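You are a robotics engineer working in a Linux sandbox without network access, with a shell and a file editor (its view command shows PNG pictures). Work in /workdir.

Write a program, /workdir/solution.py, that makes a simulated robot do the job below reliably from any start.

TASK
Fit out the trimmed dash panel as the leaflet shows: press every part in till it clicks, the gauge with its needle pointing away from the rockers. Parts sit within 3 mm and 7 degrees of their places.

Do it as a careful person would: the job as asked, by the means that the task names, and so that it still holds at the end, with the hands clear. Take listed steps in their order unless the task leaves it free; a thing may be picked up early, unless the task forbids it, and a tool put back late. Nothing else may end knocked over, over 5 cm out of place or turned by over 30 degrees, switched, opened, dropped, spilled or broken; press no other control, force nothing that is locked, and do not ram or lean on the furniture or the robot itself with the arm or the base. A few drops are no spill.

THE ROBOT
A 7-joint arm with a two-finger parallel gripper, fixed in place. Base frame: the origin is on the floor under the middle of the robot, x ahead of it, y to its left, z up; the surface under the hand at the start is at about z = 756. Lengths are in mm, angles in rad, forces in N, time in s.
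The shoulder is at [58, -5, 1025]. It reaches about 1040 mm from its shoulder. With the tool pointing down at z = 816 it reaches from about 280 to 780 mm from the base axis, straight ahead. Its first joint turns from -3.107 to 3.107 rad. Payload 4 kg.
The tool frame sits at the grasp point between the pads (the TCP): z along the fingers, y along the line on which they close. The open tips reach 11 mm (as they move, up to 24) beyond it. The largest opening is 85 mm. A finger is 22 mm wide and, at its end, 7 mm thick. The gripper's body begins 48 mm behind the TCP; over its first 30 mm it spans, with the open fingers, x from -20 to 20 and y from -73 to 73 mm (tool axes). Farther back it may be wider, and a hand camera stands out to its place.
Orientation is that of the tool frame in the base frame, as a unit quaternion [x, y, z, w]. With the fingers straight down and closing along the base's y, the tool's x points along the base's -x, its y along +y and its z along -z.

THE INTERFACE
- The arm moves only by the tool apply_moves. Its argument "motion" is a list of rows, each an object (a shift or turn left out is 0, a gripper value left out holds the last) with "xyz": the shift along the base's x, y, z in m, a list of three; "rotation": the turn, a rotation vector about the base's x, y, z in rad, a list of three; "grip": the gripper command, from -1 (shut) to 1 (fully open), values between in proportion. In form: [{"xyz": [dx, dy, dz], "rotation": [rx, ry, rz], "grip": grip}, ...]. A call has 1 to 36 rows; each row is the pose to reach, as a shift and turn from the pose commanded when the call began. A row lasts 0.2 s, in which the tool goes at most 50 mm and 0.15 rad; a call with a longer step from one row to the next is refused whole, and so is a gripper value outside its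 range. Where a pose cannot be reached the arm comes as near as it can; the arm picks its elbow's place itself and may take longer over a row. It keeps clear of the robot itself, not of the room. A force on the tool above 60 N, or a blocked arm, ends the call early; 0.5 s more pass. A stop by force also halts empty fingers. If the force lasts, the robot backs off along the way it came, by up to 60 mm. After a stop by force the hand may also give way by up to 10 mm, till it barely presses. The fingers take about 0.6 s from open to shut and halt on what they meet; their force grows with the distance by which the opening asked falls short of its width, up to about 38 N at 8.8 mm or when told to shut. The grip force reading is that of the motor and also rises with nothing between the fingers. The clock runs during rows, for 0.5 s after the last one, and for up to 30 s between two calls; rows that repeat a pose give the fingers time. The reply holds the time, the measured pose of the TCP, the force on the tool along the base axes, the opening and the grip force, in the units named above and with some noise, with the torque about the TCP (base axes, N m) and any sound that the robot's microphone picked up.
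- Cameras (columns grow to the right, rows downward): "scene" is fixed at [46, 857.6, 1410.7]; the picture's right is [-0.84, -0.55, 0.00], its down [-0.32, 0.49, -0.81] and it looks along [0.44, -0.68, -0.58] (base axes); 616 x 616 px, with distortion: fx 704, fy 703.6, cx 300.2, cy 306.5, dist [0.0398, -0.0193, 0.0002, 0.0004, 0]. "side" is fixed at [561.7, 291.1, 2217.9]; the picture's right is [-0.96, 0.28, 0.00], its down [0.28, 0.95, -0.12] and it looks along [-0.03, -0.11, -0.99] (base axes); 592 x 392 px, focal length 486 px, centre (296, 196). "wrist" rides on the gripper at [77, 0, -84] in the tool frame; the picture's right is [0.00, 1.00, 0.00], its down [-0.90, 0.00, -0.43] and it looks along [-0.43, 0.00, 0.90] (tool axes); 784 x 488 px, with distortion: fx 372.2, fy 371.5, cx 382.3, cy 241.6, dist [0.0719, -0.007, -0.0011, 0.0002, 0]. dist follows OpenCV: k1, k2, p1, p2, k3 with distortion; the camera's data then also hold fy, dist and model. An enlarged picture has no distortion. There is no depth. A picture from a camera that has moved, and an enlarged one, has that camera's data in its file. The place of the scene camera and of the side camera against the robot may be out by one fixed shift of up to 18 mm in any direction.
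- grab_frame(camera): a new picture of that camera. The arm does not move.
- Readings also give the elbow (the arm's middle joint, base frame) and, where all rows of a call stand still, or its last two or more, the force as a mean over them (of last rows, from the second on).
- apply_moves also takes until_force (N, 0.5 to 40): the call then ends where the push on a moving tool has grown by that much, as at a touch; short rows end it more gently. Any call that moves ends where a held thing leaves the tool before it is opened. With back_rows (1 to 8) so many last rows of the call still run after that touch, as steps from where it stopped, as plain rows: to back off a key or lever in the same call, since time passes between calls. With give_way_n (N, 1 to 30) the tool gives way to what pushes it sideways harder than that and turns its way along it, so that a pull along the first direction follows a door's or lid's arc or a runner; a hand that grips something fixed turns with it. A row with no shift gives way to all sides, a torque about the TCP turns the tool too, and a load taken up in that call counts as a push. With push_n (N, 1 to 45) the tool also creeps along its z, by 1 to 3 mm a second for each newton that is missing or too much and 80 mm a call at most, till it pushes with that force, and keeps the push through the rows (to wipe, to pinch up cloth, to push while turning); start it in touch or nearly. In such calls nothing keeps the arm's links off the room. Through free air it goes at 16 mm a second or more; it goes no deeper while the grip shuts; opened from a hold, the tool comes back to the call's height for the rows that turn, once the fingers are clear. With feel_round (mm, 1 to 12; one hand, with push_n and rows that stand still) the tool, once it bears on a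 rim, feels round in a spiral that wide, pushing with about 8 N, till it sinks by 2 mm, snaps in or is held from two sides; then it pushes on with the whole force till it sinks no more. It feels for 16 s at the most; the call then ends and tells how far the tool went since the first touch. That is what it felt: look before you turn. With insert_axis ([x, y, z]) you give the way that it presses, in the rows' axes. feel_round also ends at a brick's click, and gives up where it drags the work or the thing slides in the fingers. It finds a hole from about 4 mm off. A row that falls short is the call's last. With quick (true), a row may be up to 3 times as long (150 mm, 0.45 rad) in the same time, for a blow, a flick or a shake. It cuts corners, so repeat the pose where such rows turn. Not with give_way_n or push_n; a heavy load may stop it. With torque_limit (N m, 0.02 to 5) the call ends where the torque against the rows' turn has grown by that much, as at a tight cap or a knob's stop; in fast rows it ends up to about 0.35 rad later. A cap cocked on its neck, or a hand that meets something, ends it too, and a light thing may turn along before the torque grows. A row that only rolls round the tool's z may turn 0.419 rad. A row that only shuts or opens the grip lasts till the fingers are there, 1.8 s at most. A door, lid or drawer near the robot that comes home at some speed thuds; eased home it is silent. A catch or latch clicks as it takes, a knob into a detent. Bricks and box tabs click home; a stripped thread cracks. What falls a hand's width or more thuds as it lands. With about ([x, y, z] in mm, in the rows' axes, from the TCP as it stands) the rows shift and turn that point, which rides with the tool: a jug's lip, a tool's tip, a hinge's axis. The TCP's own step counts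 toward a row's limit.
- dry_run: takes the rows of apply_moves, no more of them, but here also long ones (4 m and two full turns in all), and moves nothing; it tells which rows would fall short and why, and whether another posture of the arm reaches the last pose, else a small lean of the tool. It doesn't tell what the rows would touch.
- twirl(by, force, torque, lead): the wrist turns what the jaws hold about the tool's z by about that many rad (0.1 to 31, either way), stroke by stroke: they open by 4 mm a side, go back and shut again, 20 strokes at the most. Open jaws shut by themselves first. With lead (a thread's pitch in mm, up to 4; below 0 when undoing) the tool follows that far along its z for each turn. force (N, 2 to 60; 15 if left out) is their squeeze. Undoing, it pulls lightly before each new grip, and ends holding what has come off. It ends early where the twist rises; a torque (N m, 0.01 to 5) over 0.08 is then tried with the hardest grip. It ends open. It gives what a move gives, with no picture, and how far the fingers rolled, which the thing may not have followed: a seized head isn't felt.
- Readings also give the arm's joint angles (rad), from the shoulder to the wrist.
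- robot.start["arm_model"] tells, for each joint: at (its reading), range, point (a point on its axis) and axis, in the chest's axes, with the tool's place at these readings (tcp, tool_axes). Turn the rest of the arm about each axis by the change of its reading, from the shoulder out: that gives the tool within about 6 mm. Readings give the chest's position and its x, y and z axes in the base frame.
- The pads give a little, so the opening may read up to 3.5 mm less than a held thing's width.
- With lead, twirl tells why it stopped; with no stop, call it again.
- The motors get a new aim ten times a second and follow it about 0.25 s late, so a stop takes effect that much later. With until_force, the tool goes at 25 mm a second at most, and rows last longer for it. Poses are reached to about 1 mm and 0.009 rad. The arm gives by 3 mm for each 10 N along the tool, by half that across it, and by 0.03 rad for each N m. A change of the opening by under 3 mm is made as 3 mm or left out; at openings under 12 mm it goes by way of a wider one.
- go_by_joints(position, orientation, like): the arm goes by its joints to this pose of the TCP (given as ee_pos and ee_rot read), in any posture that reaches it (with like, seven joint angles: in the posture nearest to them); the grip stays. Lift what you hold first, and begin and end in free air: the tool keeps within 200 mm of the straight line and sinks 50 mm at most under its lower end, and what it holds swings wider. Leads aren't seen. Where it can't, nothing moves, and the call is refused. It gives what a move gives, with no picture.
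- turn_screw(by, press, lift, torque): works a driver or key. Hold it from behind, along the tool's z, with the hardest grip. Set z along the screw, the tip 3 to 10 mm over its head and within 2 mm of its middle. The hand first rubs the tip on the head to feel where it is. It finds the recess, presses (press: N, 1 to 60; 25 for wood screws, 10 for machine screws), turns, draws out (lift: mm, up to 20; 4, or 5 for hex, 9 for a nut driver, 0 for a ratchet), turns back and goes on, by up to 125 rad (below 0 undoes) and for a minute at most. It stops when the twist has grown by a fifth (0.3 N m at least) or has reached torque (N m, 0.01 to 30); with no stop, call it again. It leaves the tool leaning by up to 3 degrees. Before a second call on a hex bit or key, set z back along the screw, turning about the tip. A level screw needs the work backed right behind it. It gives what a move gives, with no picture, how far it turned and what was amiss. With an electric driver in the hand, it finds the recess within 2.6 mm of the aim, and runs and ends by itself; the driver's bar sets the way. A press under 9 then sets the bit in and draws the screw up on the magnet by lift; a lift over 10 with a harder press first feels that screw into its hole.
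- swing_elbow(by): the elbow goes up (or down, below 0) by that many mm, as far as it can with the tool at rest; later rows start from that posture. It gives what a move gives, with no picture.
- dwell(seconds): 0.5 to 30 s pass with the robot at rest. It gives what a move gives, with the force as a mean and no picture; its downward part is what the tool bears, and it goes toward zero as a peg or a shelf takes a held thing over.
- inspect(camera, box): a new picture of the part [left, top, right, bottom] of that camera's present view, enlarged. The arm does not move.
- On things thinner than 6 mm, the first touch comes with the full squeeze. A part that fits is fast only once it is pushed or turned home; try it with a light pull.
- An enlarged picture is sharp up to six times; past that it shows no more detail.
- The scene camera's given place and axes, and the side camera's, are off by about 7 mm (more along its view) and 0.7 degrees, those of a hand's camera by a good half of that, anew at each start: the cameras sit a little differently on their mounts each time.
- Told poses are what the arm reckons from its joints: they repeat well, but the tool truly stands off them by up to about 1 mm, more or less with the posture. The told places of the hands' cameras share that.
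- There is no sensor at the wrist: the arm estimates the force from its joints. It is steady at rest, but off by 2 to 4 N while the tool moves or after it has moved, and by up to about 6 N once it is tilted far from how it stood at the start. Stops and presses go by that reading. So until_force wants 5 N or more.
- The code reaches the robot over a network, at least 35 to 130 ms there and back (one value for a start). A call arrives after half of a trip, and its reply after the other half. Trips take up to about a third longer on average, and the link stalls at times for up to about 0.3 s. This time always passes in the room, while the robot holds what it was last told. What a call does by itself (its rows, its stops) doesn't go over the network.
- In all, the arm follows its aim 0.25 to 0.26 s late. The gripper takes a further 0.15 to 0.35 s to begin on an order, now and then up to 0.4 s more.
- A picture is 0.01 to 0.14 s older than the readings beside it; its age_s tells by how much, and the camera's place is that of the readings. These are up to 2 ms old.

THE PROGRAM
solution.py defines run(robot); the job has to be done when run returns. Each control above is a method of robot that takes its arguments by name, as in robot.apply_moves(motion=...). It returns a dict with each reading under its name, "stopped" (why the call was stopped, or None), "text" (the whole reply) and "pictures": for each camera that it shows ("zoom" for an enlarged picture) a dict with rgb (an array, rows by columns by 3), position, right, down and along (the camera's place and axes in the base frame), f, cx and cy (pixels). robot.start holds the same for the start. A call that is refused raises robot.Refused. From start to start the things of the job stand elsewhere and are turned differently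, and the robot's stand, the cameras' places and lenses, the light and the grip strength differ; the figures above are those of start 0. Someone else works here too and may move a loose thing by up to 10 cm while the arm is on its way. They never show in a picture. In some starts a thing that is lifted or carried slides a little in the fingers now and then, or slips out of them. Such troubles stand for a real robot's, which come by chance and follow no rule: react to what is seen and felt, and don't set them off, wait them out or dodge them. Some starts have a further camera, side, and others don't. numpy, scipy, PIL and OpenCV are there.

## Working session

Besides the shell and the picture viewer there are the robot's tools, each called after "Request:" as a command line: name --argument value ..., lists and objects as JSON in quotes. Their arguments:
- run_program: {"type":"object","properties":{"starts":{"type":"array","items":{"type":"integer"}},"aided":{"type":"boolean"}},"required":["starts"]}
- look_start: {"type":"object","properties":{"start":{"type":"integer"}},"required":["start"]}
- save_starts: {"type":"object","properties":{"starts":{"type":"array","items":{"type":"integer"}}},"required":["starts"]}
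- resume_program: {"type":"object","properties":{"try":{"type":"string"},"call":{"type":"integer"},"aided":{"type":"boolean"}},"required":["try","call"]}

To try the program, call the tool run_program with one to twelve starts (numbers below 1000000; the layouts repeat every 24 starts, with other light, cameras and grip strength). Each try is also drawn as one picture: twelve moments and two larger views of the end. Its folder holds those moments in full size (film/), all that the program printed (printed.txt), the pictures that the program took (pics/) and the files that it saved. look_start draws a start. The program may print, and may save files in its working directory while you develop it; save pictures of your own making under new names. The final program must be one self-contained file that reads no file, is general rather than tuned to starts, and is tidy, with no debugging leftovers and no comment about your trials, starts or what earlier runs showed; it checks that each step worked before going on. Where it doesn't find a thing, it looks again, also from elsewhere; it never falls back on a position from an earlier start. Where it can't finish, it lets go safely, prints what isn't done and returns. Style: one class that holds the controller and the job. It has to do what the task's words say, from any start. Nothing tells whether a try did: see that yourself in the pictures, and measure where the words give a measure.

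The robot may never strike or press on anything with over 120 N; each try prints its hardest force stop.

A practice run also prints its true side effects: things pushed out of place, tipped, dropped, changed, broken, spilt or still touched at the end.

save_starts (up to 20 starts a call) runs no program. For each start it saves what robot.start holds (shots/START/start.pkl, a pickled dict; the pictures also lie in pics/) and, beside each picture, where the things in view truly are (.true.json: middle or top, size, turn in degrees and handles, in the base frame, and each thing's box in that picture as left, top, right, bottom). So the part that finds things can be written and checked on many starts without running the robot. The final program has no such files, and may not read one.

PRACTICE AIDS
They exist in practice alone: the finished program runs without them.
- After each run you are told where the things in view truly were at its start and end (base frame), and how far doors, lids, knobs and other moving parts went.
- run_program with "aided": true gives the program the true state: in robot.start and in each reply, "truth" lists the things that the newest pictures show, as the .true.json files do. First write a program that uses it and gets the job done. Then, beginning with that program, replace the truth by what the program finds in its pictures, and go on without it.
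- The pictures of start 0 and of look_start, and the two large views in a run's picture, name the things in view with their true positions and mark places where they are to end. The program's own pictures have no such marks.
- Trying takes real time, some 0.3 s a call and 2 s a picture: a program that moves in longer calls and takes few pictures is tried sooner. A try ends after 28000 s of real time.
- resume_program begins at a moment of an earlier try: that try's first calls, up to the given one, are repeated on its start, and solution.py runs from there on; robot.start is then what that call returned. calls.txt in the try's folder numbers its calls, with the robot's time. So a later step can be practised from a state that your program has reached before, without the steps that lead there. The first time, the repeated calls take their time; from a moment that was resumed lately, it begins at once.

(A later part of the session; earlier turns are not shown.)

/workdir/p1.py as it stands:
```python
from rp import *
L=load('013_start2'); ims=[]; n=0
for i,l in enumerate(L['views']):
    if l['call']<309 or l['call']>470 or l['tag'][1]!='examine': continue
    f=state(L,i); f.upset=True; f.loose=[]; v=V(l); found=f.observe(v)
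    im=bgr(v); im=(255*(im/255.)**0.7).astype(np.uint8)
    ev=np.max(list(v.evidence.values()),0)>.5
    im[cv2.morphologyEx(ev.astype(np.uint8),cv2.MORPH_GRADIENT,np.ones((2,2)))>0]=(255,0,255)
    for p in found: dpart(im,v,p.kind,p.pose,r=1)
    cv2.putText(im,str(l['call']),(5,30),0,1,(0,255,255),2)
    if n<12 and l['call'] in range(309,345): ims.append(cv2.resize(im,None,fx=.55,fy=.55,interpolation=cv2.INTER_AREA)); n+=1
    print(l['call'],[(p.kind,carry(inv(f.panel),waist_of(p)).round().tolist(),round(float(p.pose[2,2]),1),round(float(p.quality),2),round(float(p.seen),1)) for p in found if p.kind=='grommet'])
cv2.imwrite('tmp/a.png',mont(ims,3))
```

```bash
cd /workdir && ls && cat build.py && wc -l src/*.py && cat src/p3.py
```

```text
a1.py
a2.py
a3.py
an1.py
ba0.py
bak
build.py
c1.py
c2.py
c3.py
c4.py
col.py
core.py
dv.py
e1.py
e2.py
ed.py
endm.py
ev.py
g1.py
h1.py
h2.py
h3.py
h4.py
lg.py
lib0.py
meas.py
mont.py
p1.py
p2.py
p3.py
p4.py
p5.py
p6.py
p7.py
p8.py
pics
q1.py
q2.py
q3.py
q4.py
q5.py
q6.py
q7.py
q8.py
q9.py
r1.py
r10.py
r2.py
r3.py
r4.py
r5.py
r6.py
r7.py
r8.py
r9.py
refine.py
rp.py
runs
s1.py
s2.py
s3.py
s4.py
s5.py
s6.py
sh.py
shots
solution.py
src
start0
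t1.py
t2.py
t3.py
t4.py
t5.py
t6.py
tmp
vis0.py
import sys,glob
parts=sorted(glob.glob('/workdir/src/p[0-9].py'))
src=''.join(open(p).read() for p in parts)
open('/workdir/core.py','w').write(src)
extra=''.join('\n\n'+open(f'/workdir/src/{n}.py').read() for n in sys.argv[1:])
open('/workdir/solution.py','w').write(src+extra)
    23 src/dev.py
   363 src/p1.py
   289 src/p2.py
   357 src/p3.py
   263 src/p5.py
   527 src/p6.py
     7 src/x1.py
    57 src/x2.py
    15 src/x3.py
  1901 total

# ---------------------------------------------------------------- finding parts

def tones_of(rgb):
    """Brightness, redness and blueness, all as logarithms."""
    red, green, blue = np.moveaxis(np.log(rgb + 12), -1, 0)
    return np.stack([(red + green + blue) / 3, red - green, blue - green], -1)


def sketch(view, shape, frame, corner, step, size):
    """A small picture of a part that holds each cell's paint by its number, or -1."""
    cells = (project(view, carry(frame, shape.rings[:, ::1 if shape.square else 2])) - corner) / step
    bands = np.arange(len(shape.paints))
    from_above = carry(inv(frame), view.camera[:3, 3])[2] > shape.waist[2]
    image = np.full((3 * size, 3 * size), -1, np.int16)
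    for band in bands if from_above else bands[::-1]:
        fill(image, 3 * cells[band:band + 2], list(PAINTS).index(shape.paints[band]))
    return image[::3, ::3]


def overlay(image, mask):
    """The sum of an image under a mask, for each place of the mask."""
    return cv2.filter2D(image, -1, mask.astype(np.float32), borderType=cv2.BORDER_CONSTANT)


def likeness(tones, paint):
    """How well tones, taken against the table's, agree with a paint: 0 to 1."""
    brightness, redness, blueness = np.moveaxis(tones, -1, 0)
    result = np.zeros(brightness.shape, np.float32)
    for darkest, brightest, first, last, spread in PAINTS[paint]:
        red, blue = redness - first[0], blueness - first[1]
        run_red, run_blue = last[0] - first[0], last[1] - first[1]
        along = np.clip((red * run_red + blue * run_blue) / (run_red ** 2 + run_blue ** 2), 0, 1)
        tint = ((red - along * run_red) ** 2 + (blue - along * run_blue) ** 2) / spread ** 2
        light = (brightness - np.clip(brightness, darkest, brightest)) ** 2 / 0.1 ** 2
        result = np.maximum(result, np.exp(-0.5 * (tint + light)))
    return result


def map_backdrop(view, panel, jig, leaflet, seated):
    """What the bare bench would show: a number for each pixel, and for each number a height and paints."""
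    pixels = np.dstack(np.meshgrid(*(np.arange(0.5, side, 2) for side in view.size)))
    rays, face = rays_of(view, pixels).astype(np.float32), panel[2, 3]
    table = face - TABLE_DEPTH

    def within(obstacle):
        return block_distances(at_height(view, rays, obstacle[2]), [obstacle])[0][..., 0] < 0

    def meets(obstacle):
        return ray_hits(view.camera[:3, 3], rays, obstacle, table, 2.5)

    layers = [(True, table, ('table', 'black', 'grey')), (within(block(jig, *TABLE)), table, ('table',))]
    layers += [(meets(obstacle), table, tuple(PAINTS)) for obstacle in leaflet]
    layers += [(meets(block(jig, *row[:5])), face + row[4], row[5]) for row in FIXTURES]
    layers += [(within(block(panel, 0, 0, 140, 75, 0, 17)), face, ('grey',))]
    numbers, surfaces = np.zeros(rays.shape[:2], np.uint8), []
    for region, *surface in layers:
        numbers[region] = len(surfaces)
        surfaces.append(surface)
    numbers = cv2.resize(numbers, view.size.tolist(), interpolation=cv2.INTER_NEAREST)
    solids = [(carry(panel, hole_corners(step)), ('table', 'jig', 'black', 'grey')) for step in STEPS]
    for part in seated:
        shape = SHAPES[part.kind]
        mirrored = MIRRORED if 'chrome' in shape.paints[:-1] else ()
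        solids.append((carry(part.pose, shape.rings[STEM:]), (*shape.paints, *mirrored, 'grey')))
    for corners, paints in solids:
        fill_solid(numbers, view, corners, len(surfaces), 1.5)
        surfaces.append((face, paints))
    return numbers, surfaces


def marks_on_face(tones, on_face, scale):
    """How far each pixel is darker than the soft shade on the panel's face, and creamier than that face: 0 to 1."""
    if on_face.sum() < 5000:
        return 0.0, 0.0
    brightness = tones[..., 0]
    levels = np.clip(100 * np.where(on_face, brightness, np.median(brightness[on_face])) + 100, 0, 255)
    around = cv2.medianBlur(levels.astype(np.uint8), 2 * min(int(30 * scale), 100) + 1) / np.float32(100) - 1
    cream = brightness + 4 * (tones[..., 1] - tones[..., 2])
    return (on_face * np.clip((around - brightness - 0.3) / 0.12, 0, 1),
            np.clip((cream - np.percentile(cream[on_face], 80) - 0.1) / 0.08, 0, 1))


def weigh_paints(view, panel, jig, leaflet, seated=()):
    """Store in the view how far each pixel agrees with the bare bench, and speaks for each paint."""
    numbers, surfaces = map_backdrop(view, panel, jig, leaflet, seated)
    tones, free = tones_of(cv2.GaussianBlur(view.rgb, (0, 0), 0.7)), view.cover == 0
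    on_table, on_face = (free & np.array([paints == (paint,) for _, paints in surfaces])[numbers]
                         for paint in ('table', 'grey'))
    if on_table.sum() > 0.3 * on_face.sum():
        tones -= np.median(tones[on_table], 0)
    elif on_face.any():
        tones -= np.median(tones[on_face], 0) - PANEL_TONE
    likes = {paint: likeness(tones, paint) for paint in PAINTS}
    view.support = np.array([height for height, _ in surfaces], np.float32)[numbers]
    darker, creamier = marks_on_face(tones, on_face, scale_at(view, panel[:3, 3]))
    creamier = creamier * (view.support > panel[2, 3] - 1)
    white = np.maximum(likes['white'], view.rgb.min(2) > 248)
    likes['white'] = np.where(on_face, creamier * white, white).astype(np.float32)
    usual = {**likes, 'grey': (likes['grey'] * (1 - darker) * (1 - creamier)).astype(np.float32)}
    view.bare = np.max([like * np.array([paint in paints for _, paints in surfaces])[numbers]
                        for paint, like in usual.items()], 0)
    view.evidence = {paint: free * (like - view.bare - 0.3 * (1 - np.maximum(like, view.bare)))
                     for paint, like in likes.items() if paint not in ('table', 'jig', 'chrome')}
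    view.table_like, view.bench = likes['table'], bench_blocks(jig)


def match_patch(views, frame, reach, regions, yaws, step):
    """Score and pose of a patch that hides the table, near a frame. regions(x, y) gives it and its surround."""
    points = plan_points(frame, *reach, step)
    image = sum(sample((1 - 2 * view.table_like) * (view.cover == 0) * (view.support < frame[2, 3] + 40),
                       project(view, points)) for view in views)
    templates = []
    for yaw in np.radians(yaws):
        x, y, _ = np.moveaxis(plan_points(level((0, 0, 0), -yaw), *reach, step), -1, 0)
        patch, around = regions(x, y)
        templates.append((yaw, patch / patch.sum() - (around & ~patch) / (around & ~patch).sum()))
    score, point, yaw = best_match(np.pad(np.clip(image, -1, 1)[1:-1], ((1, 1), (0, 0))), points, templates)
    return score, level(point, yaw_of(frame) + yaw)


def match_leaflet(views, panel):
    """The blocks of the leaflet, from where the table ends behind the panel, or None."""
    def regions(x, y):
        beyond = abs(x) - LEAFLET_WIDTH / 2
        return (beyond < 0) & (abs(y - 15) < 15), (beyond < 30) & (abs(y) < 30)

    behind = panel @ level((0, 250, -TABLE_DEPTH))
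    score, foot = match_patch(views, behind, (620, 150), regions, np.arange(-21, 22, 1.5), 4)
    return leaflet_blocks(foot, LEAFLET_WIDTH / 2 + 10) if score > 1.0 else None


def match_jig(views, panel):
    """The frame of the jig, in which the panel may lie turned a little, from the strips beside it."""
    middle_x, middle_y, half_x, half_y, top, _ = STRIPS[0]

    def regions(x, y):
        beyond = np.maximum(abs(abs(x) - middle_x) - half_x, abs(y) - half_y)
        return beyond < 0, beyond < 8

    between = panel @ level((0, middle_y, (top - TABLE_DEPTH) / 2))
    _, frame = match_patch(views, between, (430, 45), regions, np.arange(-1.6, 1.7, 0.2), 1.2)
    return level(panel[:3, 3], yaw_of(frame))


def rest_poses(shape, tipped):
    """The poses in which a part can rest on the plane z = 0, with its waist over the origin."""
    spins = np.radians(np.arange(0, 180, 15)) if shape.square else [0.0]
    turns = [turn(spin * UP) for spin in spins]
    if tipped:
        slope = np.arctan2(shape.halves[HEAD, 0] - shape.halves[STEM, 0], shape.stem_length - 1)
        turns += [axes @ turn([np.pi, 0, 0]) for axes in turns]
        turns += [turn(heading * UP) @ turn([0, np.pi / 2 - droop, 0]) @ turn(side * UP)
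                  for heading in np.radians(np.arange(0, 360, 20))
                  for droop, side in ((slope, 0), (slope, np.pi / 2) if shape.square else (0, 0))]
    return [pose(axes, (*-(axes @ shape.waist)[:2], -(shape.corners @ axes[2]).min())) for axes in turns]


def supports_under(view, ray):
    """The heights, of the table and of the panel, at which a part seen along this ray may stand."""
    table, panel = view.bench[0], view.bench[-1]
    sight = at_height(view, ray, table[2] + np.arange(16, 70, 3)[:, None])
    open_sight = np.maximum(*block_distances(sight, view.bench)).min() > 0
    near_panel = block_distances(sight[-1], [panel])[0][0] < 25
    return [table[2]] * int(open_sight) + [panel[2]] * int(near_panel or not open_sight)


def cut_patch(view, point, radius, cell):
    """The evidence in a weighed view within a radius of a point, in cells of about this width."""
    scale = scale_at(view, point)
    step = max(1.0, cell * scale)
    offsets = step * np.arange(-int(radius * scale / step), int(radius * scale / step) + 1)
    pixels = project(view, point) + np.dstack(np.meshgrid(offsets, offsets))
    return SimpleNamespace(view=view, step=step, pixels=pixels, cell_area=(step / scale) ** 2,
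                           evidence={paint: sample(image, pixels) for paint, image in view.evidence.items()})


def paint_scores(patch, shape, frame):
    """For each cell, the area that speaks for a part that looks like this with its waist there.

    Also returns the sketch of the part.
    """
    waist, radius = carry(frame, shape.waist), norm(shape.corners - shape.waist, axis=1).max()
    reach = int((1.35 * radius + 3) * scale_at(patch.view, waist) / patch.step)
    corner = project(patch.view, waist) - reach * patch.step
    image = sketch(patch.view, shape, frame, corner, patch.step, 2 * reach + 1)
    told = [(number, paint) for number, paint in enumerate(PAINTS) if paint in patch.evidence and paint in shape.paints]
    return patch.cell_area * sum(overlay(patch.evidence[paint], image == number) for number, paint in told), image


def explain_blob(view, blob, kinds, astray):
    """Parts that could make a blob of pixels, the likeliest first.

    Most kinds stand upright on the lowest surface there; those that are astray may rest anyhow, on any.
    """
    rows, columns = np.nonzero(blob)
    ray = rays_of(view, (columns.mean(), rows.mean()))
    supports = supports_under(view, ray)
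    middle = at_height(view, ray, supports[0] + 18)
    patch = cut_patch(view, middle, max(np.ptp(rows), np.ptp(columns)) / 2 / scale_at(view, middle) + 30, 1.2)
    free = (sample(view.cover, patch.pixels, 255) == 0).astype(np.float32)
    near = cv2.dilate(sample(blob.astype(np.uint8), patch.pixels), np.ones((9, 9))) > 0
    shown = {paint for paint, image in patch.evidence.items() if np.sum(image[near] > 0.4) * patch.cell_area > 12}

    def match(shape, rest, support):
        frame = shifted(rest, (*at_height(view, ray, support + 18)[:2], support))
        scores, image = paint_scores(patch, shape, frame)
        best = np.unravel_index((near * scores).argmax(), scores.shape)
        told = (image >= 0) & (image != list(PAINTS).index('chrome'))
        seen, waist = overlay(free, told)[best], carry(frame, shape.waist)
        odds = 0.93 ** (int(rest[2, 2] < 0.9) + int(support > supports[0]))
        return SimpleNamespace(
            kind=shape.kind, support=support, stray=odds < 1, score=scores[best] * odds,
            quality=scores[best] / patch.cell_area / max(seen, 1), seen=seen / max(told.sum(), 1),
            pose=shifted(frame, at_height(view, rays_of(view, patch.pixels[best]), waist[2]) - waist))

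    guesses = []
    for kind in kinds:
        shape = SHAPES[kind]
        for rest in rest_poses(shape, kind in astray):
            if shape.paints[-2] in shown or rest[2, 2] < -0.9 and shown & set(shape.paints[:HEAD]):
                guesses += [match(shape, rest, support) for support in supports[:None if kind in astray else 1]]
    return sorted(guesses, key=lambda guess: -guess.score)


def find_parts(view, kinds, astray):
    """The parts of these kinds in a weighed view."""
    strange = np.max(list(view.evidence.values()), 0) > 0.5
    strange = cv2.morphologyEx(strange.astype(np.uint8), cv2.MORPH_OPEN, np.ones((3, 3)))
    parts = []
    for _ in range(40):
        count, labels = cv2.connectedComponents(cv2.dilate(strange, np.ones((7, 7))))
        sizes = np.bincount(labels[strange > 0], minlength=count)
        blob = (labels == sizes.argmax()) & (strange > 0)
        if sizes.max() < max(20, 25 * (view.focal[0] / (view.camera[2, 3] - view.support.min())) ** 2):
            break
        guesses = explain_blob(view, blob, kinds, astray)
        part = guesses[0] if guesses else None
        if part and part.score > 25 and part.quality > (0.1 if part.kind in astray else 0.25):
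            parts.append(part)
            fill_solid(strange, view, carry(part.pose, SHAPES[part.kind].corners), 0, 3)
            part.blob = blob & (strange == 0)
            if strange[blob].sum() < 0.9 * sizes.max():
                continue
        strange[blob] = 0
    return parts


def has_gone(view, part):
    """Whether a weighed view shows the bare bench where a part was."""
    shape = SHAPES[part.kind]
    head = carry(part.pose, shape.waist + shape.rings[HEAD] * [0.6, 0.6, 0])
    pixels = project(view, head)[None]
    return (in_sight(view, head).all() and sample(view.bare, pixels).mean() > 0.8
            and sample(view.support, pixels).max() < part.support + 20)


def upright_freedoms(shape, shift, spin):
    """The ways in which a part that stands on a level surface can be off."""
    shifts = [shift_along((1, 0, 0), shift), shift_along((0, 1, 0), shift), shift_along(UP, 0.3)]
    return shifts + [turn_about(UP, spin)] * shape.square


def settle(view, shape, frame, support):
    """An upright part's pose slid along the line of sight till it stands on its support."""
    sight = carry(frame, shape.waist) - view.camera[:3, 3]
    return shifted(frame, sight * (support - frame[2, 3]) / sight[2])


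def measure_upright(view, close, blob, kinds):
    """Of the upright parts that could make a blob, the one whose edges fit a close view best, measured."""
    guesses, fits = explain_blob(view, blob, kinds, ()), []
    for guess in guesses:
        shape = SHAPES[guess.kind]
        if guess.score >= 0.3 * guesses[0].score and sum(fit.kind == guess.kind for fit in fits) < 2:
            frame, guess.share = fit_part([close], shape, guess.pose, upright_freedoms(shape, 2, 0.12))
            guess.pose = with_needle(close, shape, settle(close, shape, frame, guess.support))
            guess.sight = unit(waist_of(guess) - close.camera[:3, 3])
            fits.append(guess)
    return max(fits, key=lambda fit: fit.share + 0.5 * fit.score / guesses[0].score, default=None)


def all_turns(shape):
    """Axes spread evenly over all the ways in which a part can be turned."""
    return [turn(heading * UP) @ turn([0, tilt, 0]) @ turn(spin * UP)
            for tilt in np.linspace(0, np.pi, 9)
            for heading in np.linspace(0, 2 * np.pi, max(1, round(16 * np.sin(tilt))), endpoint=False)
            for spin in (np.radians(np.arange(0, 180, 30)) if shape.square else [0.0])]


def guess_poses(views, shape, place):
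    """Scores and poses, the best first, that a part near a place could have by its paints in several views."""
    table, offsets = views[0].bench[0][2], np.arange(-54, 55, 3)
    points = grid(place[0] + offsets, place[1] + offsets, table + np.arange(6, 95, 3))
    patches = [cut_patch(view, place, 110, 1.6) for view in views]
    cells = [np.round((project(patch.view, points) - patch.pixels[0, 0]) / patch.step).astype(int)
             .clip(0, len(patch.pixels) - 1) @ [1, len(patch.pixels)] for patch in patches]
    strange = [np.max(list(patch.evidence.values()), 0).clip(0, 1) * patch.cell_area for patch in patches]
    discount, guesses = 0.003 * norm((points - place)[:, :2], axis=1), []
    for axes in all_turns(shape):
        frame, total = pose(axes, place - axes @ shape.waist), 0
        for patch, cell, unexplained in zip(patches, cells, strange):
            scores, image = paint_scores(patch, shape, frame)
            around = (cv2.dilate(image, np.ones((5, 5))) >= 0) & (image < 0)
            total = total + (scores - 0.5 * overlay(unexplained, around)).ravel()[cell]
        lowest = points[:, 2] + ((shape.corners - shape.waist) @ axes[2]).min()
        total = np.where(lowest > table - 5, total - discount * (abs(total) + 100), -np.inf)
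        guesses.append((total.max(), shifted(frame, points[total.argmax()] - place)))
    return sorted(guesses, key=lambda guess: -guess[0])


def measure_stray(views, closes, kind, place, seated):
    """A part that may rest anyhow near a place, from weighed views and close ones; it may prove another colour."""
    shape, panel = SHAPES[kind], views[0].bench[-1]

    def past_panel(view, points):
        crossings = at_height(view, points - view.camera[:3, 3], panel[2])
        hidden = (points[:, 2] < panel[2] - 5) & (block_distances(crossings, [panel])[0][:, 0] < 0)
        return in_sight(view, points) & ~hidden

    def fit(frame, doubt):
        frame, share = fit_part(closes, shape, frame, all_freedoms(doubt, 0.07 * doubt), past_panel)
        return frame, share * all(norm(carry(frame, shape.waist) - waist_of(part)) > 8 for part in seated)

    guesses = guess_poses(views, shape, place)
    found = carry(guesses[0][1], shape.waist)
    if norm(found - place) > 20 and guesses[0][0] > 0:
        guesses = guess_poses(views, shape, found)
    fits, tilts, best = [], [], max(guesses[0][0], 1)
    for score, frame in guesses:
        tilts.append(round(frame[2, 2], 1))
        if not fits or score > 0.5 * best and tilts.count(tilts[-1]) <= 4:
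            frame, share = fit(frame, 2)
            fits.append((share + 0.3 * score / best, frame))
    frame = max(fits, key=lambda entry: entry[0])[1]
    flipped = frame @ pose(turn([np.pi, 0, 0]), 2 * shape.waist)
    frame, share = max(fit(frame, 1), fit(flipped, 1), key=lambda entry: entry[1])
    patches = [cut_patch(view, carry(frame, shape.waist), 45, 1.2) for view in views]
    scores = {other: np.mean([np.take(paint_scores(patch, SHAPES[other], frame)[0], patch.pixels.size // 4)
                              for patch in patches])
              for other in SHAPES if other.split()[-1] == kind.split()[-1]}
    kind = max(scores, key=lambda other: scores[other] + 5 * (other == kind))
    return SimpleNamespace(kind=kind, pose=with_needle(closes[-1], shape, frame), share=share, stray=True,
                           support=carry(frame, shape.corners)[:, 2].min(), score=scores[kind], seen=1, quality=1)


def with_needle(view, shape, frame):
    """A gauge's pose turned so that its y runs along the needle, where that shows."""
    if shape.kind != 'gauge' or carry(inv(frame), view.camera[:3, 3])[2] < shape.height + 10:
        return frame
    angles, radii = np.meshgrid(np.radians(np.arange(360)), np.arange(5, 15.0))
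    dial = np.dstack([-radii * np.sin(angles), radii * np.cos(angles), 0 * radii + shape.height + 0.3])
    red, _, blue = np.moveaxis(sample(view.rgb, project(view, carry(frame, dial))), -1, 0)
    orange = (red - blue).mean(0)
    pull = np.maximum(orange - (orange.max() + np.median(orange)) / 2, 0) @ np.exp(1j * angles[0])
    return frame @ level((0, 0, 0), np.angle(pull))
```

```bash
cd /workdir && cat src/p1.py
```

```text
"""Fit out the dash panel: find each part, carry it to its hole and press it in till it clicks.

Lengths are in mm, angles in rad, forces in N. A pose is a 4 x 4 matrix. The panel's frame lies in
the middle of its face, x along the rows of holes and y from the rockers toward the vents. A part's
frame lies in the foot of its stem, z toward its head, y along a rocker or the gauge's needle.
"""
import re
from types import SimpleNamespace

import cv2
import numpy as np
from numpy.linalg import inv, norm
from scipy.ndimage import maximum_filter1d
from scipy.optimize import least_squares
from scipy.spatial.transform import Rotation

# ---------------------------------------------------------------- the kit

COLOURS = {'red': -57, 'yellow': -19, 'green': 19, 'blue': 57}

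# The leaflet's steps in their order: the part and its place on the panel.
STEPS = [('vent', -98, 40), ('vent', 98, 40), ('gauge', 0, 45),
         *[(f'{colour} lens', x, -8) for colour, x in COLOURS.items()],
         *[(f'{colour} rocker', x, -58) for colour, x in COLOURS.items()],
         ('horn', -108, -18), ('port', 108, -18), ('grommet', -105, -63), ('grommet', 105, -63),
         *[('clip', x, y) for y in (78, -78) for x in (-143, 143)]]

# Each part's section from foot to top: radius (or half sizes), height, and the paint up to there.
SECTIONS = {
    'vent': [(23, 0, 'black'), (24, 1, 'black'), (24, 18, 'black'), (29, 18, 'black'),
             (29, 26, 'black'), (27.1, 28, 'black'), (21.5, 28, 'black'), (20.1, 27.2, 'black'),
             (18.5, 27.2, 'grey'), (15.1, 27.2, 'black'), (13.5, 27.2, 'grey'), (10.1, 27.2, 'black'),
             (8.5, 27.2, 'grey'), (3.3, 27.2, 'black'), (0, 27.2, 'grey')],
    'gauge': [(20, 0, 'black'), (21, 1, 'black'), (21, 23, 'black'), (26.1, 23, 'chrome'),
              (26.1, 29.2, 'chrome'), (24.7, 30.8, 'chrome'), (22.3, 31.2, 'chrome'), (2.6, 31.2, 'white'),
              (0, 31.2, 'black')],
    'horn': [(10, 0, 'black'), (11, 1, 'black'), (11, 17, 'black'), (15, 17, 'chrome'),
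             (15, 23, 'chrome'), (14, 24, 'chrome'), (10.5, 24, 'chrome'), (10.5, 27.7, 'orange'),
             (9, 29, 'orange'), (0, 29, 'orange')],
    'port': [(11.5, 0, 'chrome'), (12.5, 1, 'chrome'), (12.5, 18, 'chrome'), (16, 18, 'white'),
             (16, 26, 'white'), (15, 26.6, 'white'), (10.4, 27, 'white'), (0, 27, 'chrome')],
    'grommet': [(9, 0, 'black'), (10, 1, 'black'), (10, 10, 'black'), (14, 10, 'black'),
                (14, 16, 'black'), (12, 18, 'black'), (5, 18, 'black'), (0, 18, 'chrome')],
    'clip': [(2.5, 0, 'white'), (3.5, 1, 'white'), (3.5, 14, 'white'), (8, 14, 'white'),
             (8, 20.3, 'white'), (6.5, 22, 'white'), (0, 22, 'white')],
    **{f'{colour} lens': [(5, 0, 'black'), (6, 1, 'black'), (6, 14, 'black'), (9, 14, 'chrome'),
                          (9, 20.7, 'chrome'), (8.3, 21.5, 'chrome'), (7.4, 21.5, 'chrome'),
                          (7.1, 24.3, colour), (4.5, 26.1, colour), (0, 26.8, colour)]
       for colour in COLOURS},
    **{f'{colour} rocker': [((8, 14.5), 0, 'black'), ((9, 15.5), 1, 'black'), ((9, 15.5), 18, 'black'),
                            ((11, 18), 18, 'black'), ((11, 18), 23.5, 'black'), ((10.7, 17.5), 24, 'black'),
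                            ((8, 14), 24, 'black'), ((8, 14), 29.4, colour), ((7, 14), 30, colour),
                            (0, 30, colour)]
       for colour in COLOURS}}
STEM, HEAD = 3, 5       # the rings of a shape at which the stem and the head's wall end
ROCKER_SAG = 2.0        # of the middle of its cap
HOLE_PLAY = 0.3
SHEET = 2.7

# How each paint looks against the table (see tones_of): its range of brightness, the ends of its
# line of tints, and how far a tint strays from the line.
PAINTS = {'table': [(-1.0, 0.3, (0.03, -0.03), (-0.06, 0.06), 0.045), (0.1, 0.4, (0, 0), (-0.1, 0.11), 0.04)],
          'jig': [(-4, 0.5, (0.05, 0), (0.18, -0.1), 0.07)],
          'black': [(-4, -0.1, (-0.15, 0.15), (-0.21, 0.22), 0.05), (-4, -0.75, (-0.2, 0.2), (0.1, -0.1), 0.3)],
          'grey': [(-0.25, 0.62, (-0.14, 0.13), (-0.21, 0.23), 0.045)],
          'white': [(0.45, 3, (-0.13, 0.11), (-0.21, 0.21), 0.05), (0, 0.5, (-0.1, 0.08), (-0.17, 0.16), 0.04)],
          'red': [(-4, 3, (0.25, 0.18), (1.3, 0.03), 0.1)],
          'orange': [(-4, 3, (0.27, -0.25), (0.52, -0.85), 0.1), (0.5, 3, (-0.03, 0.02), (0.2, -0.25), 0.05)],
          'yellow': [(-4, 3, (-0.1, -0.35), (0.05, -1.6), 0.1)],
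          'green': [(-4, 3, (-0.47, 0), (-1.2, -0.43), 0.11)],
          'blue': [(-4, 3, (-0.4, 0.45), (-0.9, 1.1), 0.11)],
          'chrome': []}
MIRRORED = ('white', 'black', 'table')     # what chrome may show
PANEL_TONE = (0.52, -0.19, 0.2)
EDGE_TOLERANCE = 0.0021     # of a fit, as an angle seen from the camera
EDGE_STEP = 0.55            # between the samples across an edge, in tolerances

# The bench about the middle of the jig: middle, half sizes, top and the paints that the thing shows.
TABLE_DEPTH = 50
TABLE = (0, 135, 645, 346, -TABLE_DEPTH)
STRIPS = [(311, -115, 90.5, 18, -34, ('table', 'black', 'grey', 'white')),
          (-311, -115, 90.5, 15.5, -34, ('table', 'black', 'grey', 'white'))]
JIG_PAINTS = ('table', 'jig', 'orange', 'yellow', 'black', 'grey', 'white')
FIXTURES = [*STRIPS, (0, 0, 178, 113, -38, JIG_PAINTS), (0, 0, 96, 110, -24, JIG_PAINTS),
            (0, 0, 175, 50, -24, JIG_PAINTS), (0, 0, 160, 95, 0, JIG_PAINTS)]
LEAFLET_WIDTH, LEAFLET_DEPTH, LEAFLET_HEIGHT = 421, 150, 258
USUAL_PANEL_HEIGHT = 790
SURVEY = [(330, -70), (330, 170), (0, 10), (-330, 170), (-330, -70)]
FAR_SURVEY = [(-480, 20), (-400, 320), (0, 160), (400, 320), (480, 20), (0, -150)]

# ---------------------------------------------------------------- the robot

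UPPER_ARM, FOREARM, WRIST_TO_TCP = 420.8, 314.3, 309.5
CAMERA_PLACE = np.array([76.9, 0, -84.7])
CAMERA_PITCH = 0.445
FULL_OPENING = 85.0
PUSH_STIFFNESS = 1.6    # N for each mm by which the tool is sent past a stop
UP = np.array([0.0, 0.0, 1.0])


# ---------------------------------------------------------------- poses

def pose(axes=np.eye(3), position=(0, 0, 0)):
    """The pose, or the array of poses, with these axes at this position."""
    axes, position = np.asarray(axes), np.asarray(position)
    result = np.zeros(np.broadcast_shapes(axes.shape[:-2], position.shape[:-1]) + (4, 4))
    result[..., :3, :3], result[..., :3, 3], result[..., 3, 3] = axes, position, 1
    return result


def turn(vector):
    return Rotation.from_rotvec(vector).as_matrix()


def turn_between(first, second):
    """The rotation vector, in base axes, that takes the first pose's axes to the second's."""
    return Rotation.from_matrix(second[..., :3, :3] @ first[:3, :3].T).as_rotvec()


def level(position, yaw=0.0):
    return pose(turn(np.multiply.outer(yaw, UP)), position)


def shifted(frame, shift):
    return pose(frame[..., :3, :3], frame[..., :3, 3] + shift)


def carry(frame, points):
    """Points given in a frame, seen from outside it."""
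    return np.asarray(points) @ np.swapaxes(frame[..., :3, :3], -1, -2) + (
        frame[..., None, :3, 3] if frame.ndim > 2 else frame[:3, 3])


def wrap(angle, period=2 * np.pi):
    return (angle + period / 2) % period - period / 2


def yaw_of(frame):
    return np.arctan2(frame[..., 1, 0], frame[..., 0, 0])


def unit(vectors):
    return vectors / np.maximum(norm(vectors, axis=-1, keepdims=True), 1e-9)


def grid(*ranges):
    """All combinations of the values given, one to a row."""
    return np.stack(np.meshgrid(*ranges, indexing='ij'), -1).reshape(-1, len(ranges)).astype(float)


# ---------------------------------------------------------------- arm and hand

def tool_axes(heading, lean):
    """Tool axes with the camera's side toward heading; lean swings the fingers toward that side."""
    heading, lean = np.broadcast_arrays(heading, lean)
    ahead = np.stack([np.cos(heading), np.sin(heading), 0 * heading], -1)
    cos, sin = np.cos(lean)[..., None], np.sin(lean)[..., None]
    return np.stack([cos * ahead + sin * UP, np.cross(ahead, UP), sin * ahead - cos * UP], -1)


def tool_angles(tool):
    """Heading and lean of a tool pose."""
    lean = np.arctan2(tool[..., 2, 0], -tool[..., 2, 2])
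    ahead = np.cos(lean)[..., None] * tool[..., :3, 0] + np.sin(lean)[..., None] * tool[..., :3, 2]
    return np.arctan2(ahead[..., 1], ahead[..., 0]), lean


def arm_joints(tools, shoulder, slack=0.0):
    """Elbow-up joint angles for an array of tool poses, and whether each is comfortably in reach."""
    wrist = tools[:, :3, 3] - WRIST_TO_TCP * tools[:, :3, 2] - shoulder
    bend = (norm(wrist, axis=1) ** 2 - UPPER_ARM ** 2 - FOREARM ** 2) / (2 * UPPER_ARM * FOREARM)
    elbow = np.arccos(np.clip(bend, -1, 1))
    base = np.arctan2(wrist[:, 1], wrist[:, 0])
    lift = (np.arctan2(norm(wrist[:, :2], axis=1), wrist[:, 2])
            - np.arctan2(FOREARM * np.sin(elbow), UPPER_ARM + FOREARM * np.cos(elbow)))
    forearm = Rotation.from_euler('ZY', np.c_[base, lift + elbow]).as_matrix()
    hand = np.swapaxes(forearm, 1, 2) @ tools[:, :3, :3] * [-1, -1, 1]
    twist = -np.arctan2(hand[:, 1, 2], hand[:, 0, 2])
    pitch = np.arccos(np.clip(hand[:, 2, 2], -1, 1))
    roll = -np.arctan2(hand[:, 2, 1], -hand[:, 2, 0])
    joints = np.c_[base, lift, 0 * base, elbow, twist, pitch, roll]
    lowest = np.array([-2.8, 0.22, -1, 0.35, -1.9, 0.27, -2.8]) - slack
    highest = np.array([2.8, 2.0, 1, 2.38, 1.9, 1.9, 2.8]) + slack
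    return joints, ((joints > lowest) & (joints < highest)).all(1)


def tip_depth(opening):
    """How far the fingertips reach beyond the TCP: they swing on an arc."""
    return np.sqrt(57.49 ** 2 - (opening / 2 - 5.65) ** 2) - 33


def hand_pieces(opening):
    """Corners of the convex pieces of the fingers and the palm, in the tool's frame."""
    side, tip = opening / 2, tip_depth(opening)
    pieces = [grid((-11, 11), (side, side + 7), (tip, tip - 38)),
              grid((-7, 7), (side + 7, side + 14), (tip - 5, tip - 38)),
              np.r_[grid((-19, 19), (side - 2, side + 14), [tip - 36]),
                    grid((-19, 19), [min(side, 20)], [-55]),
                    grid((-12, 12), [side + 42], (tip - 48, -65))],
              grid((-38, 38), (0, 60), (-66, -90))]
    return pieces + [piece * [1, -1, 1] for piece in pieces]


def pad_points(opening):
    """Points on the ends of both pads, in the tool's frame."""
    side, depths = opening / 2, tip_depth(opening) - np.array([0, 8, 18])
    return grid(np.linspace(-11, 11, 5), (-side - 7, -side, side, side + 7), depths)


def hand_points(opening):
    """Points on the outside of the hand, in the tool's frame."""
    side, tip = opening / 2, tip_depth(opening)
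    outer_link = np.linspace((side + 33, tip - 42), (64 + 0.25 * side, -60 - 0.55 * side), 5)
    half = np.vstack([
        grid((-7, 0, 7), [side + 14], tip - np.array([5, 14, 24])),
        grid((-19, 0, 19), side + np.array([0, 11, 22]), [tip - 36]),
        *(grid((-11, 11), [y], [z]) for y, z in outer_link),
        grid((-20, 0, 20), np.linspace(0, side + 28, 5), [-48]),
        grid((64, 77, 90, 103), (0, 14), (-78, -110)),
        grid((45, 65, 85), (26, 39, 52), (-125, -160)),
        grid((-59, -47, -35), (0, 17), (-80, -125))])
    angle, depth = grid(np.arange(8) * np.pi / 4, (-85, -125, -170, -220, -280, -350)).T
    wrist = np.c_[46 * np.cos(angle), 46 * np.sin(angle), depth]
    return np.r_[pad_points(opening), half, half * [1, -1, 1], wrist]


# ---------------------------------------------------------------- obstacles

def block(frame, x, y, half_x, half_y, top, rounding=0.0, slope=0.0):
    """An obstacle solid from the floor up to its top, given in a level frame; it may rise along y."""
    return [*carry(frame, (x, y, top)), yaw_of(frame), half_x, half_y, rounding, slope]


def block_distances(points, blocks):
    """How far each point lies beside each block, and how far above it."""
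    x, y, top, yaw, half_x, half_y, rounding, slope = np.asarray(blocks, np.float32).T
    points = np.asarray(points, np.float32)[..., None]
    dx, dy = points[..., 0, :] - x, points[..., 1, :] - y
    along, across = dx * np.cos(yaw) + dy * np.sin(yaw), dy * np.cos(yaw) - dx * np.sin(yaw)
    dx, dy = abs(along) - half_x, abs(across) - half_y
    beside = np.hypot(np.maximum(dx, 0), np.maximum(dy, 0)) + np.minimum(np.maximum(dx, dy), 0)
    return beside - rounding, (points[..., 2, :] - top - slope * across) / np.hypot(1, slope)


def ray_hits(eye, rays, obstacle, floor, margin):
    """Whether rays from an eye meet a block, a margin larger, above the floor."""
    x, y, top, yaw, half_x, half_y, _, slope = obstacle
    frame = level((x, y, top), yaw)
    normals = np.array([(1, 0, 0), (-1, 0, 0), (0, 1, 0), (0, -1, 0), (0, -slope, 1), (0, 0, -1)])
    limits = np.array([half_x, half_x, half_y, half_y, 0, top - floor - margin]) + margin
    enter, leave = np.zeros(rays.shape[:-1], np.float32), np.full(rays.shape[:-1], 1e9, np.float32)
    for normal, room in zip(normals @ frame[:3, :3].T, limits - normals @ carry(inv(frame), eye)):
        rate = rays @ normal.astype(np.float32) + 1e-9
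        enter = np.where(rate < 0, np.maximum(enter, room / rate), enter)
        leave = np.where(rate > 0, np.minimum(leave, room / rate), leave)
    return enter < leave


def bench_blocks(jig):
    """The table first, then the things fixed on it."""
    return [block(jig, 0, 0, 2000, 2000, -TABLE_DEPTH)] + [block(jig, *row[:5]) for row in FIXTURES]


def leaflet_blocks(foot, half_width):
    """The leaflet on its stand, from a frame in the middle of its bottom edge."""
    half_depth, slope = LEAFLET_DEPTH / 2, LEAFLET_HEIGHT / LEAFLET_DEPTH
    return [block(foot, 0, half_depth, half_width, half_depth, LEAFLET_HEIGHT / 2, slope=slope),
            block(foot, 0, 3 * half_depth, half_width, half_depth, LEAFLET_HEIGHT / 2, slope=-slope)]


def clearance(tools, points, blocks):
    """The least distance from the points, carried by each tool pose, to any block."""
    return np.maximum(*block_distances(carry(tools, points), blocks)).min(axis=(-1, -2))


# ---------------------------------------------------------------- shapes

def outline(halves, square):
    """Corners of a level section with these half sizes."""
    if square:
        return np.array([(1, 0), (1, 1), (0, 1), (-1, 1), (-1, 0), (-1, -1), (0, -1), (1, -1)]) * halves
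    angles = np.arange(40) * np.pi / 20
    return np.c_[np.cos(angles), np.sin(angles)] * halves


def sample_lines(starts, ends, spacing):
    """Points along straight lines: their line's number, the points, the length each stands for."""
    lengths = norm(ends - starts, axis=1)
    counts = np.ceil(lengths / spacing).astype(int)
    line = np.repeat(np.arange(len(counts)), counts)
    share = np.concatenate([(np.arange(count) + 0.5) / count for count in counts if count])
    return line, starts[line] + share[:, None] * (ends - starts)[line], lengths[line] / counts[line]


def make_shape(kind):
    """A part's mesh of rings, and points along all its edges with the faces on either side."""
    section, square = [(0, 0, None)] + SECTIONS[kind], 'rocker' in kind
    halves = np.array([np.broadcast_to(row[0], 2) for row in section], float)
    heights = np.array([row[1] for row in section], float)
    paints = np.array([row[2] for row in section[1:]])
    rings = np.array([np.insert(outline(half, square), 2, z, axis=1) for half, z in zip(halves, heights)])
    if square:
        rings[-3:, :, 2] -= ROCKER_SAG * (rings[-3:, :, 1] == 0)
    following = np.roll(rings, -1, axis=1)
    normals = unit(np.cross(following[1:] - rings[:-1], rings[1:] - following[:-1]))
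    faces = np.arange(normals[..., 0].size).reshape(normals.shape[:2])
    starts = np.r_[rings[1:-1], rings[:-1]].reshape(-1, 3)
    ends = np.r_[following[1:-1], rings[1:]].reshape(-1, 3)
    sides = np.c_[np.r_[faces[:-1], faces].ravel(), np.r_[faces[1:], np.roll(faces, 1, 1)].ravel()]
    line, points, lengths = sample_lines(starts, ends, 2.5)
    sides = sides[line]
    return SimpleNamespace(
        kind=kind, square=square, halves=halves, heights=heights, paints=paints, rings=rings,
        corners=rings.reshape(-1, 3), stem_length=heights[STEM], height=heights.max(),
        waist=np.array([0, 0, (heights[STEM] + heights[HEAD]) / 2]),
        points=points, tangents=unit(ends - starts)[line], lengths=lengths,
        normals=normals.reshape(-1, 3)[sides], sides=paints[sides // faces.shape[1]])


SHAPES = {kind: make_shape(kind) for kind in SECTIONS}


def inside(shape, points):
    """Whether points, given in a part's frame, lie within the part."""
    x, y, z = np.moveaxis(points, -1, 0)
    heights = np.minimum(shape.heights, shape.heights[-1] - ROCKER_SAG * shape.square)
    half_x, half_y = (np.interp(z, heights, half, left=0, right=0) - 0.1 for half in shape.halves.T)
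    return (abs(x) < half_x) & (abs(y) < half_y) if shape.square else np.hypot(x, y) < half_x


def waist_of(part):
    """The middle of a part's head."""
    return carry(part.pose, SHAPES[part.kind].waist)


def squeezed(held):
    """A held part's pose in the tool's frame once the pads have squared it and brought it to the middle."""
    closing = held.pose[1, :3] * [1, 1, 0]
    if SHAPES[held.kind].square:
        closing = closing * (abs(closing) == abs(closing).max())
    axes = turn(np.cross(held.pose[:3, :3] @ unit(closing), (0, 1, 0)) * (not held.rough)) @ held.pose[:3, :3]
    return pose(axes, waist_of(held) * [1, 0, 1] - axes @ SHAPES[held.kind].waist)


def overlap(first, second):
    """Whether two parts would stand in each other's place."""
    widths = SHAPES[first.kind].halves[HEAD, 0] + SHAPES[second.kind].halves[HEAD, 0]
    return norm((waist_of(first) - waist_of(second))[:2]) < 0.75 * widths


def part_block(part):
    """The obstacle that a part makes."""
    shape = SHAPES[part.kind]
    corners = carry(part.pose, shape.corners)
    if abs(part.pose[2, 2]) > 0.95 and not shape.square:
        middle = waist_of(part)
        return block(level(middle), 0, 0, 0, 0, corners[:, 2].max() - middle[2], shape.halves[HEAD, 0])
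    axis = part.pose[:3, 0 if abs(part.pose[2, 2]) > 0.95 else 2]
    frame = level(part.pose[:3, 3], np.arctan2(axis[1], axis[0]))
    corners = carry(inv(frame), corners)
    low, high = corners.min(0), corners.max(0)
    return block(frame, *(low + high)[:2] / 2, *(high - low)[:2] / 2, high[2])
```

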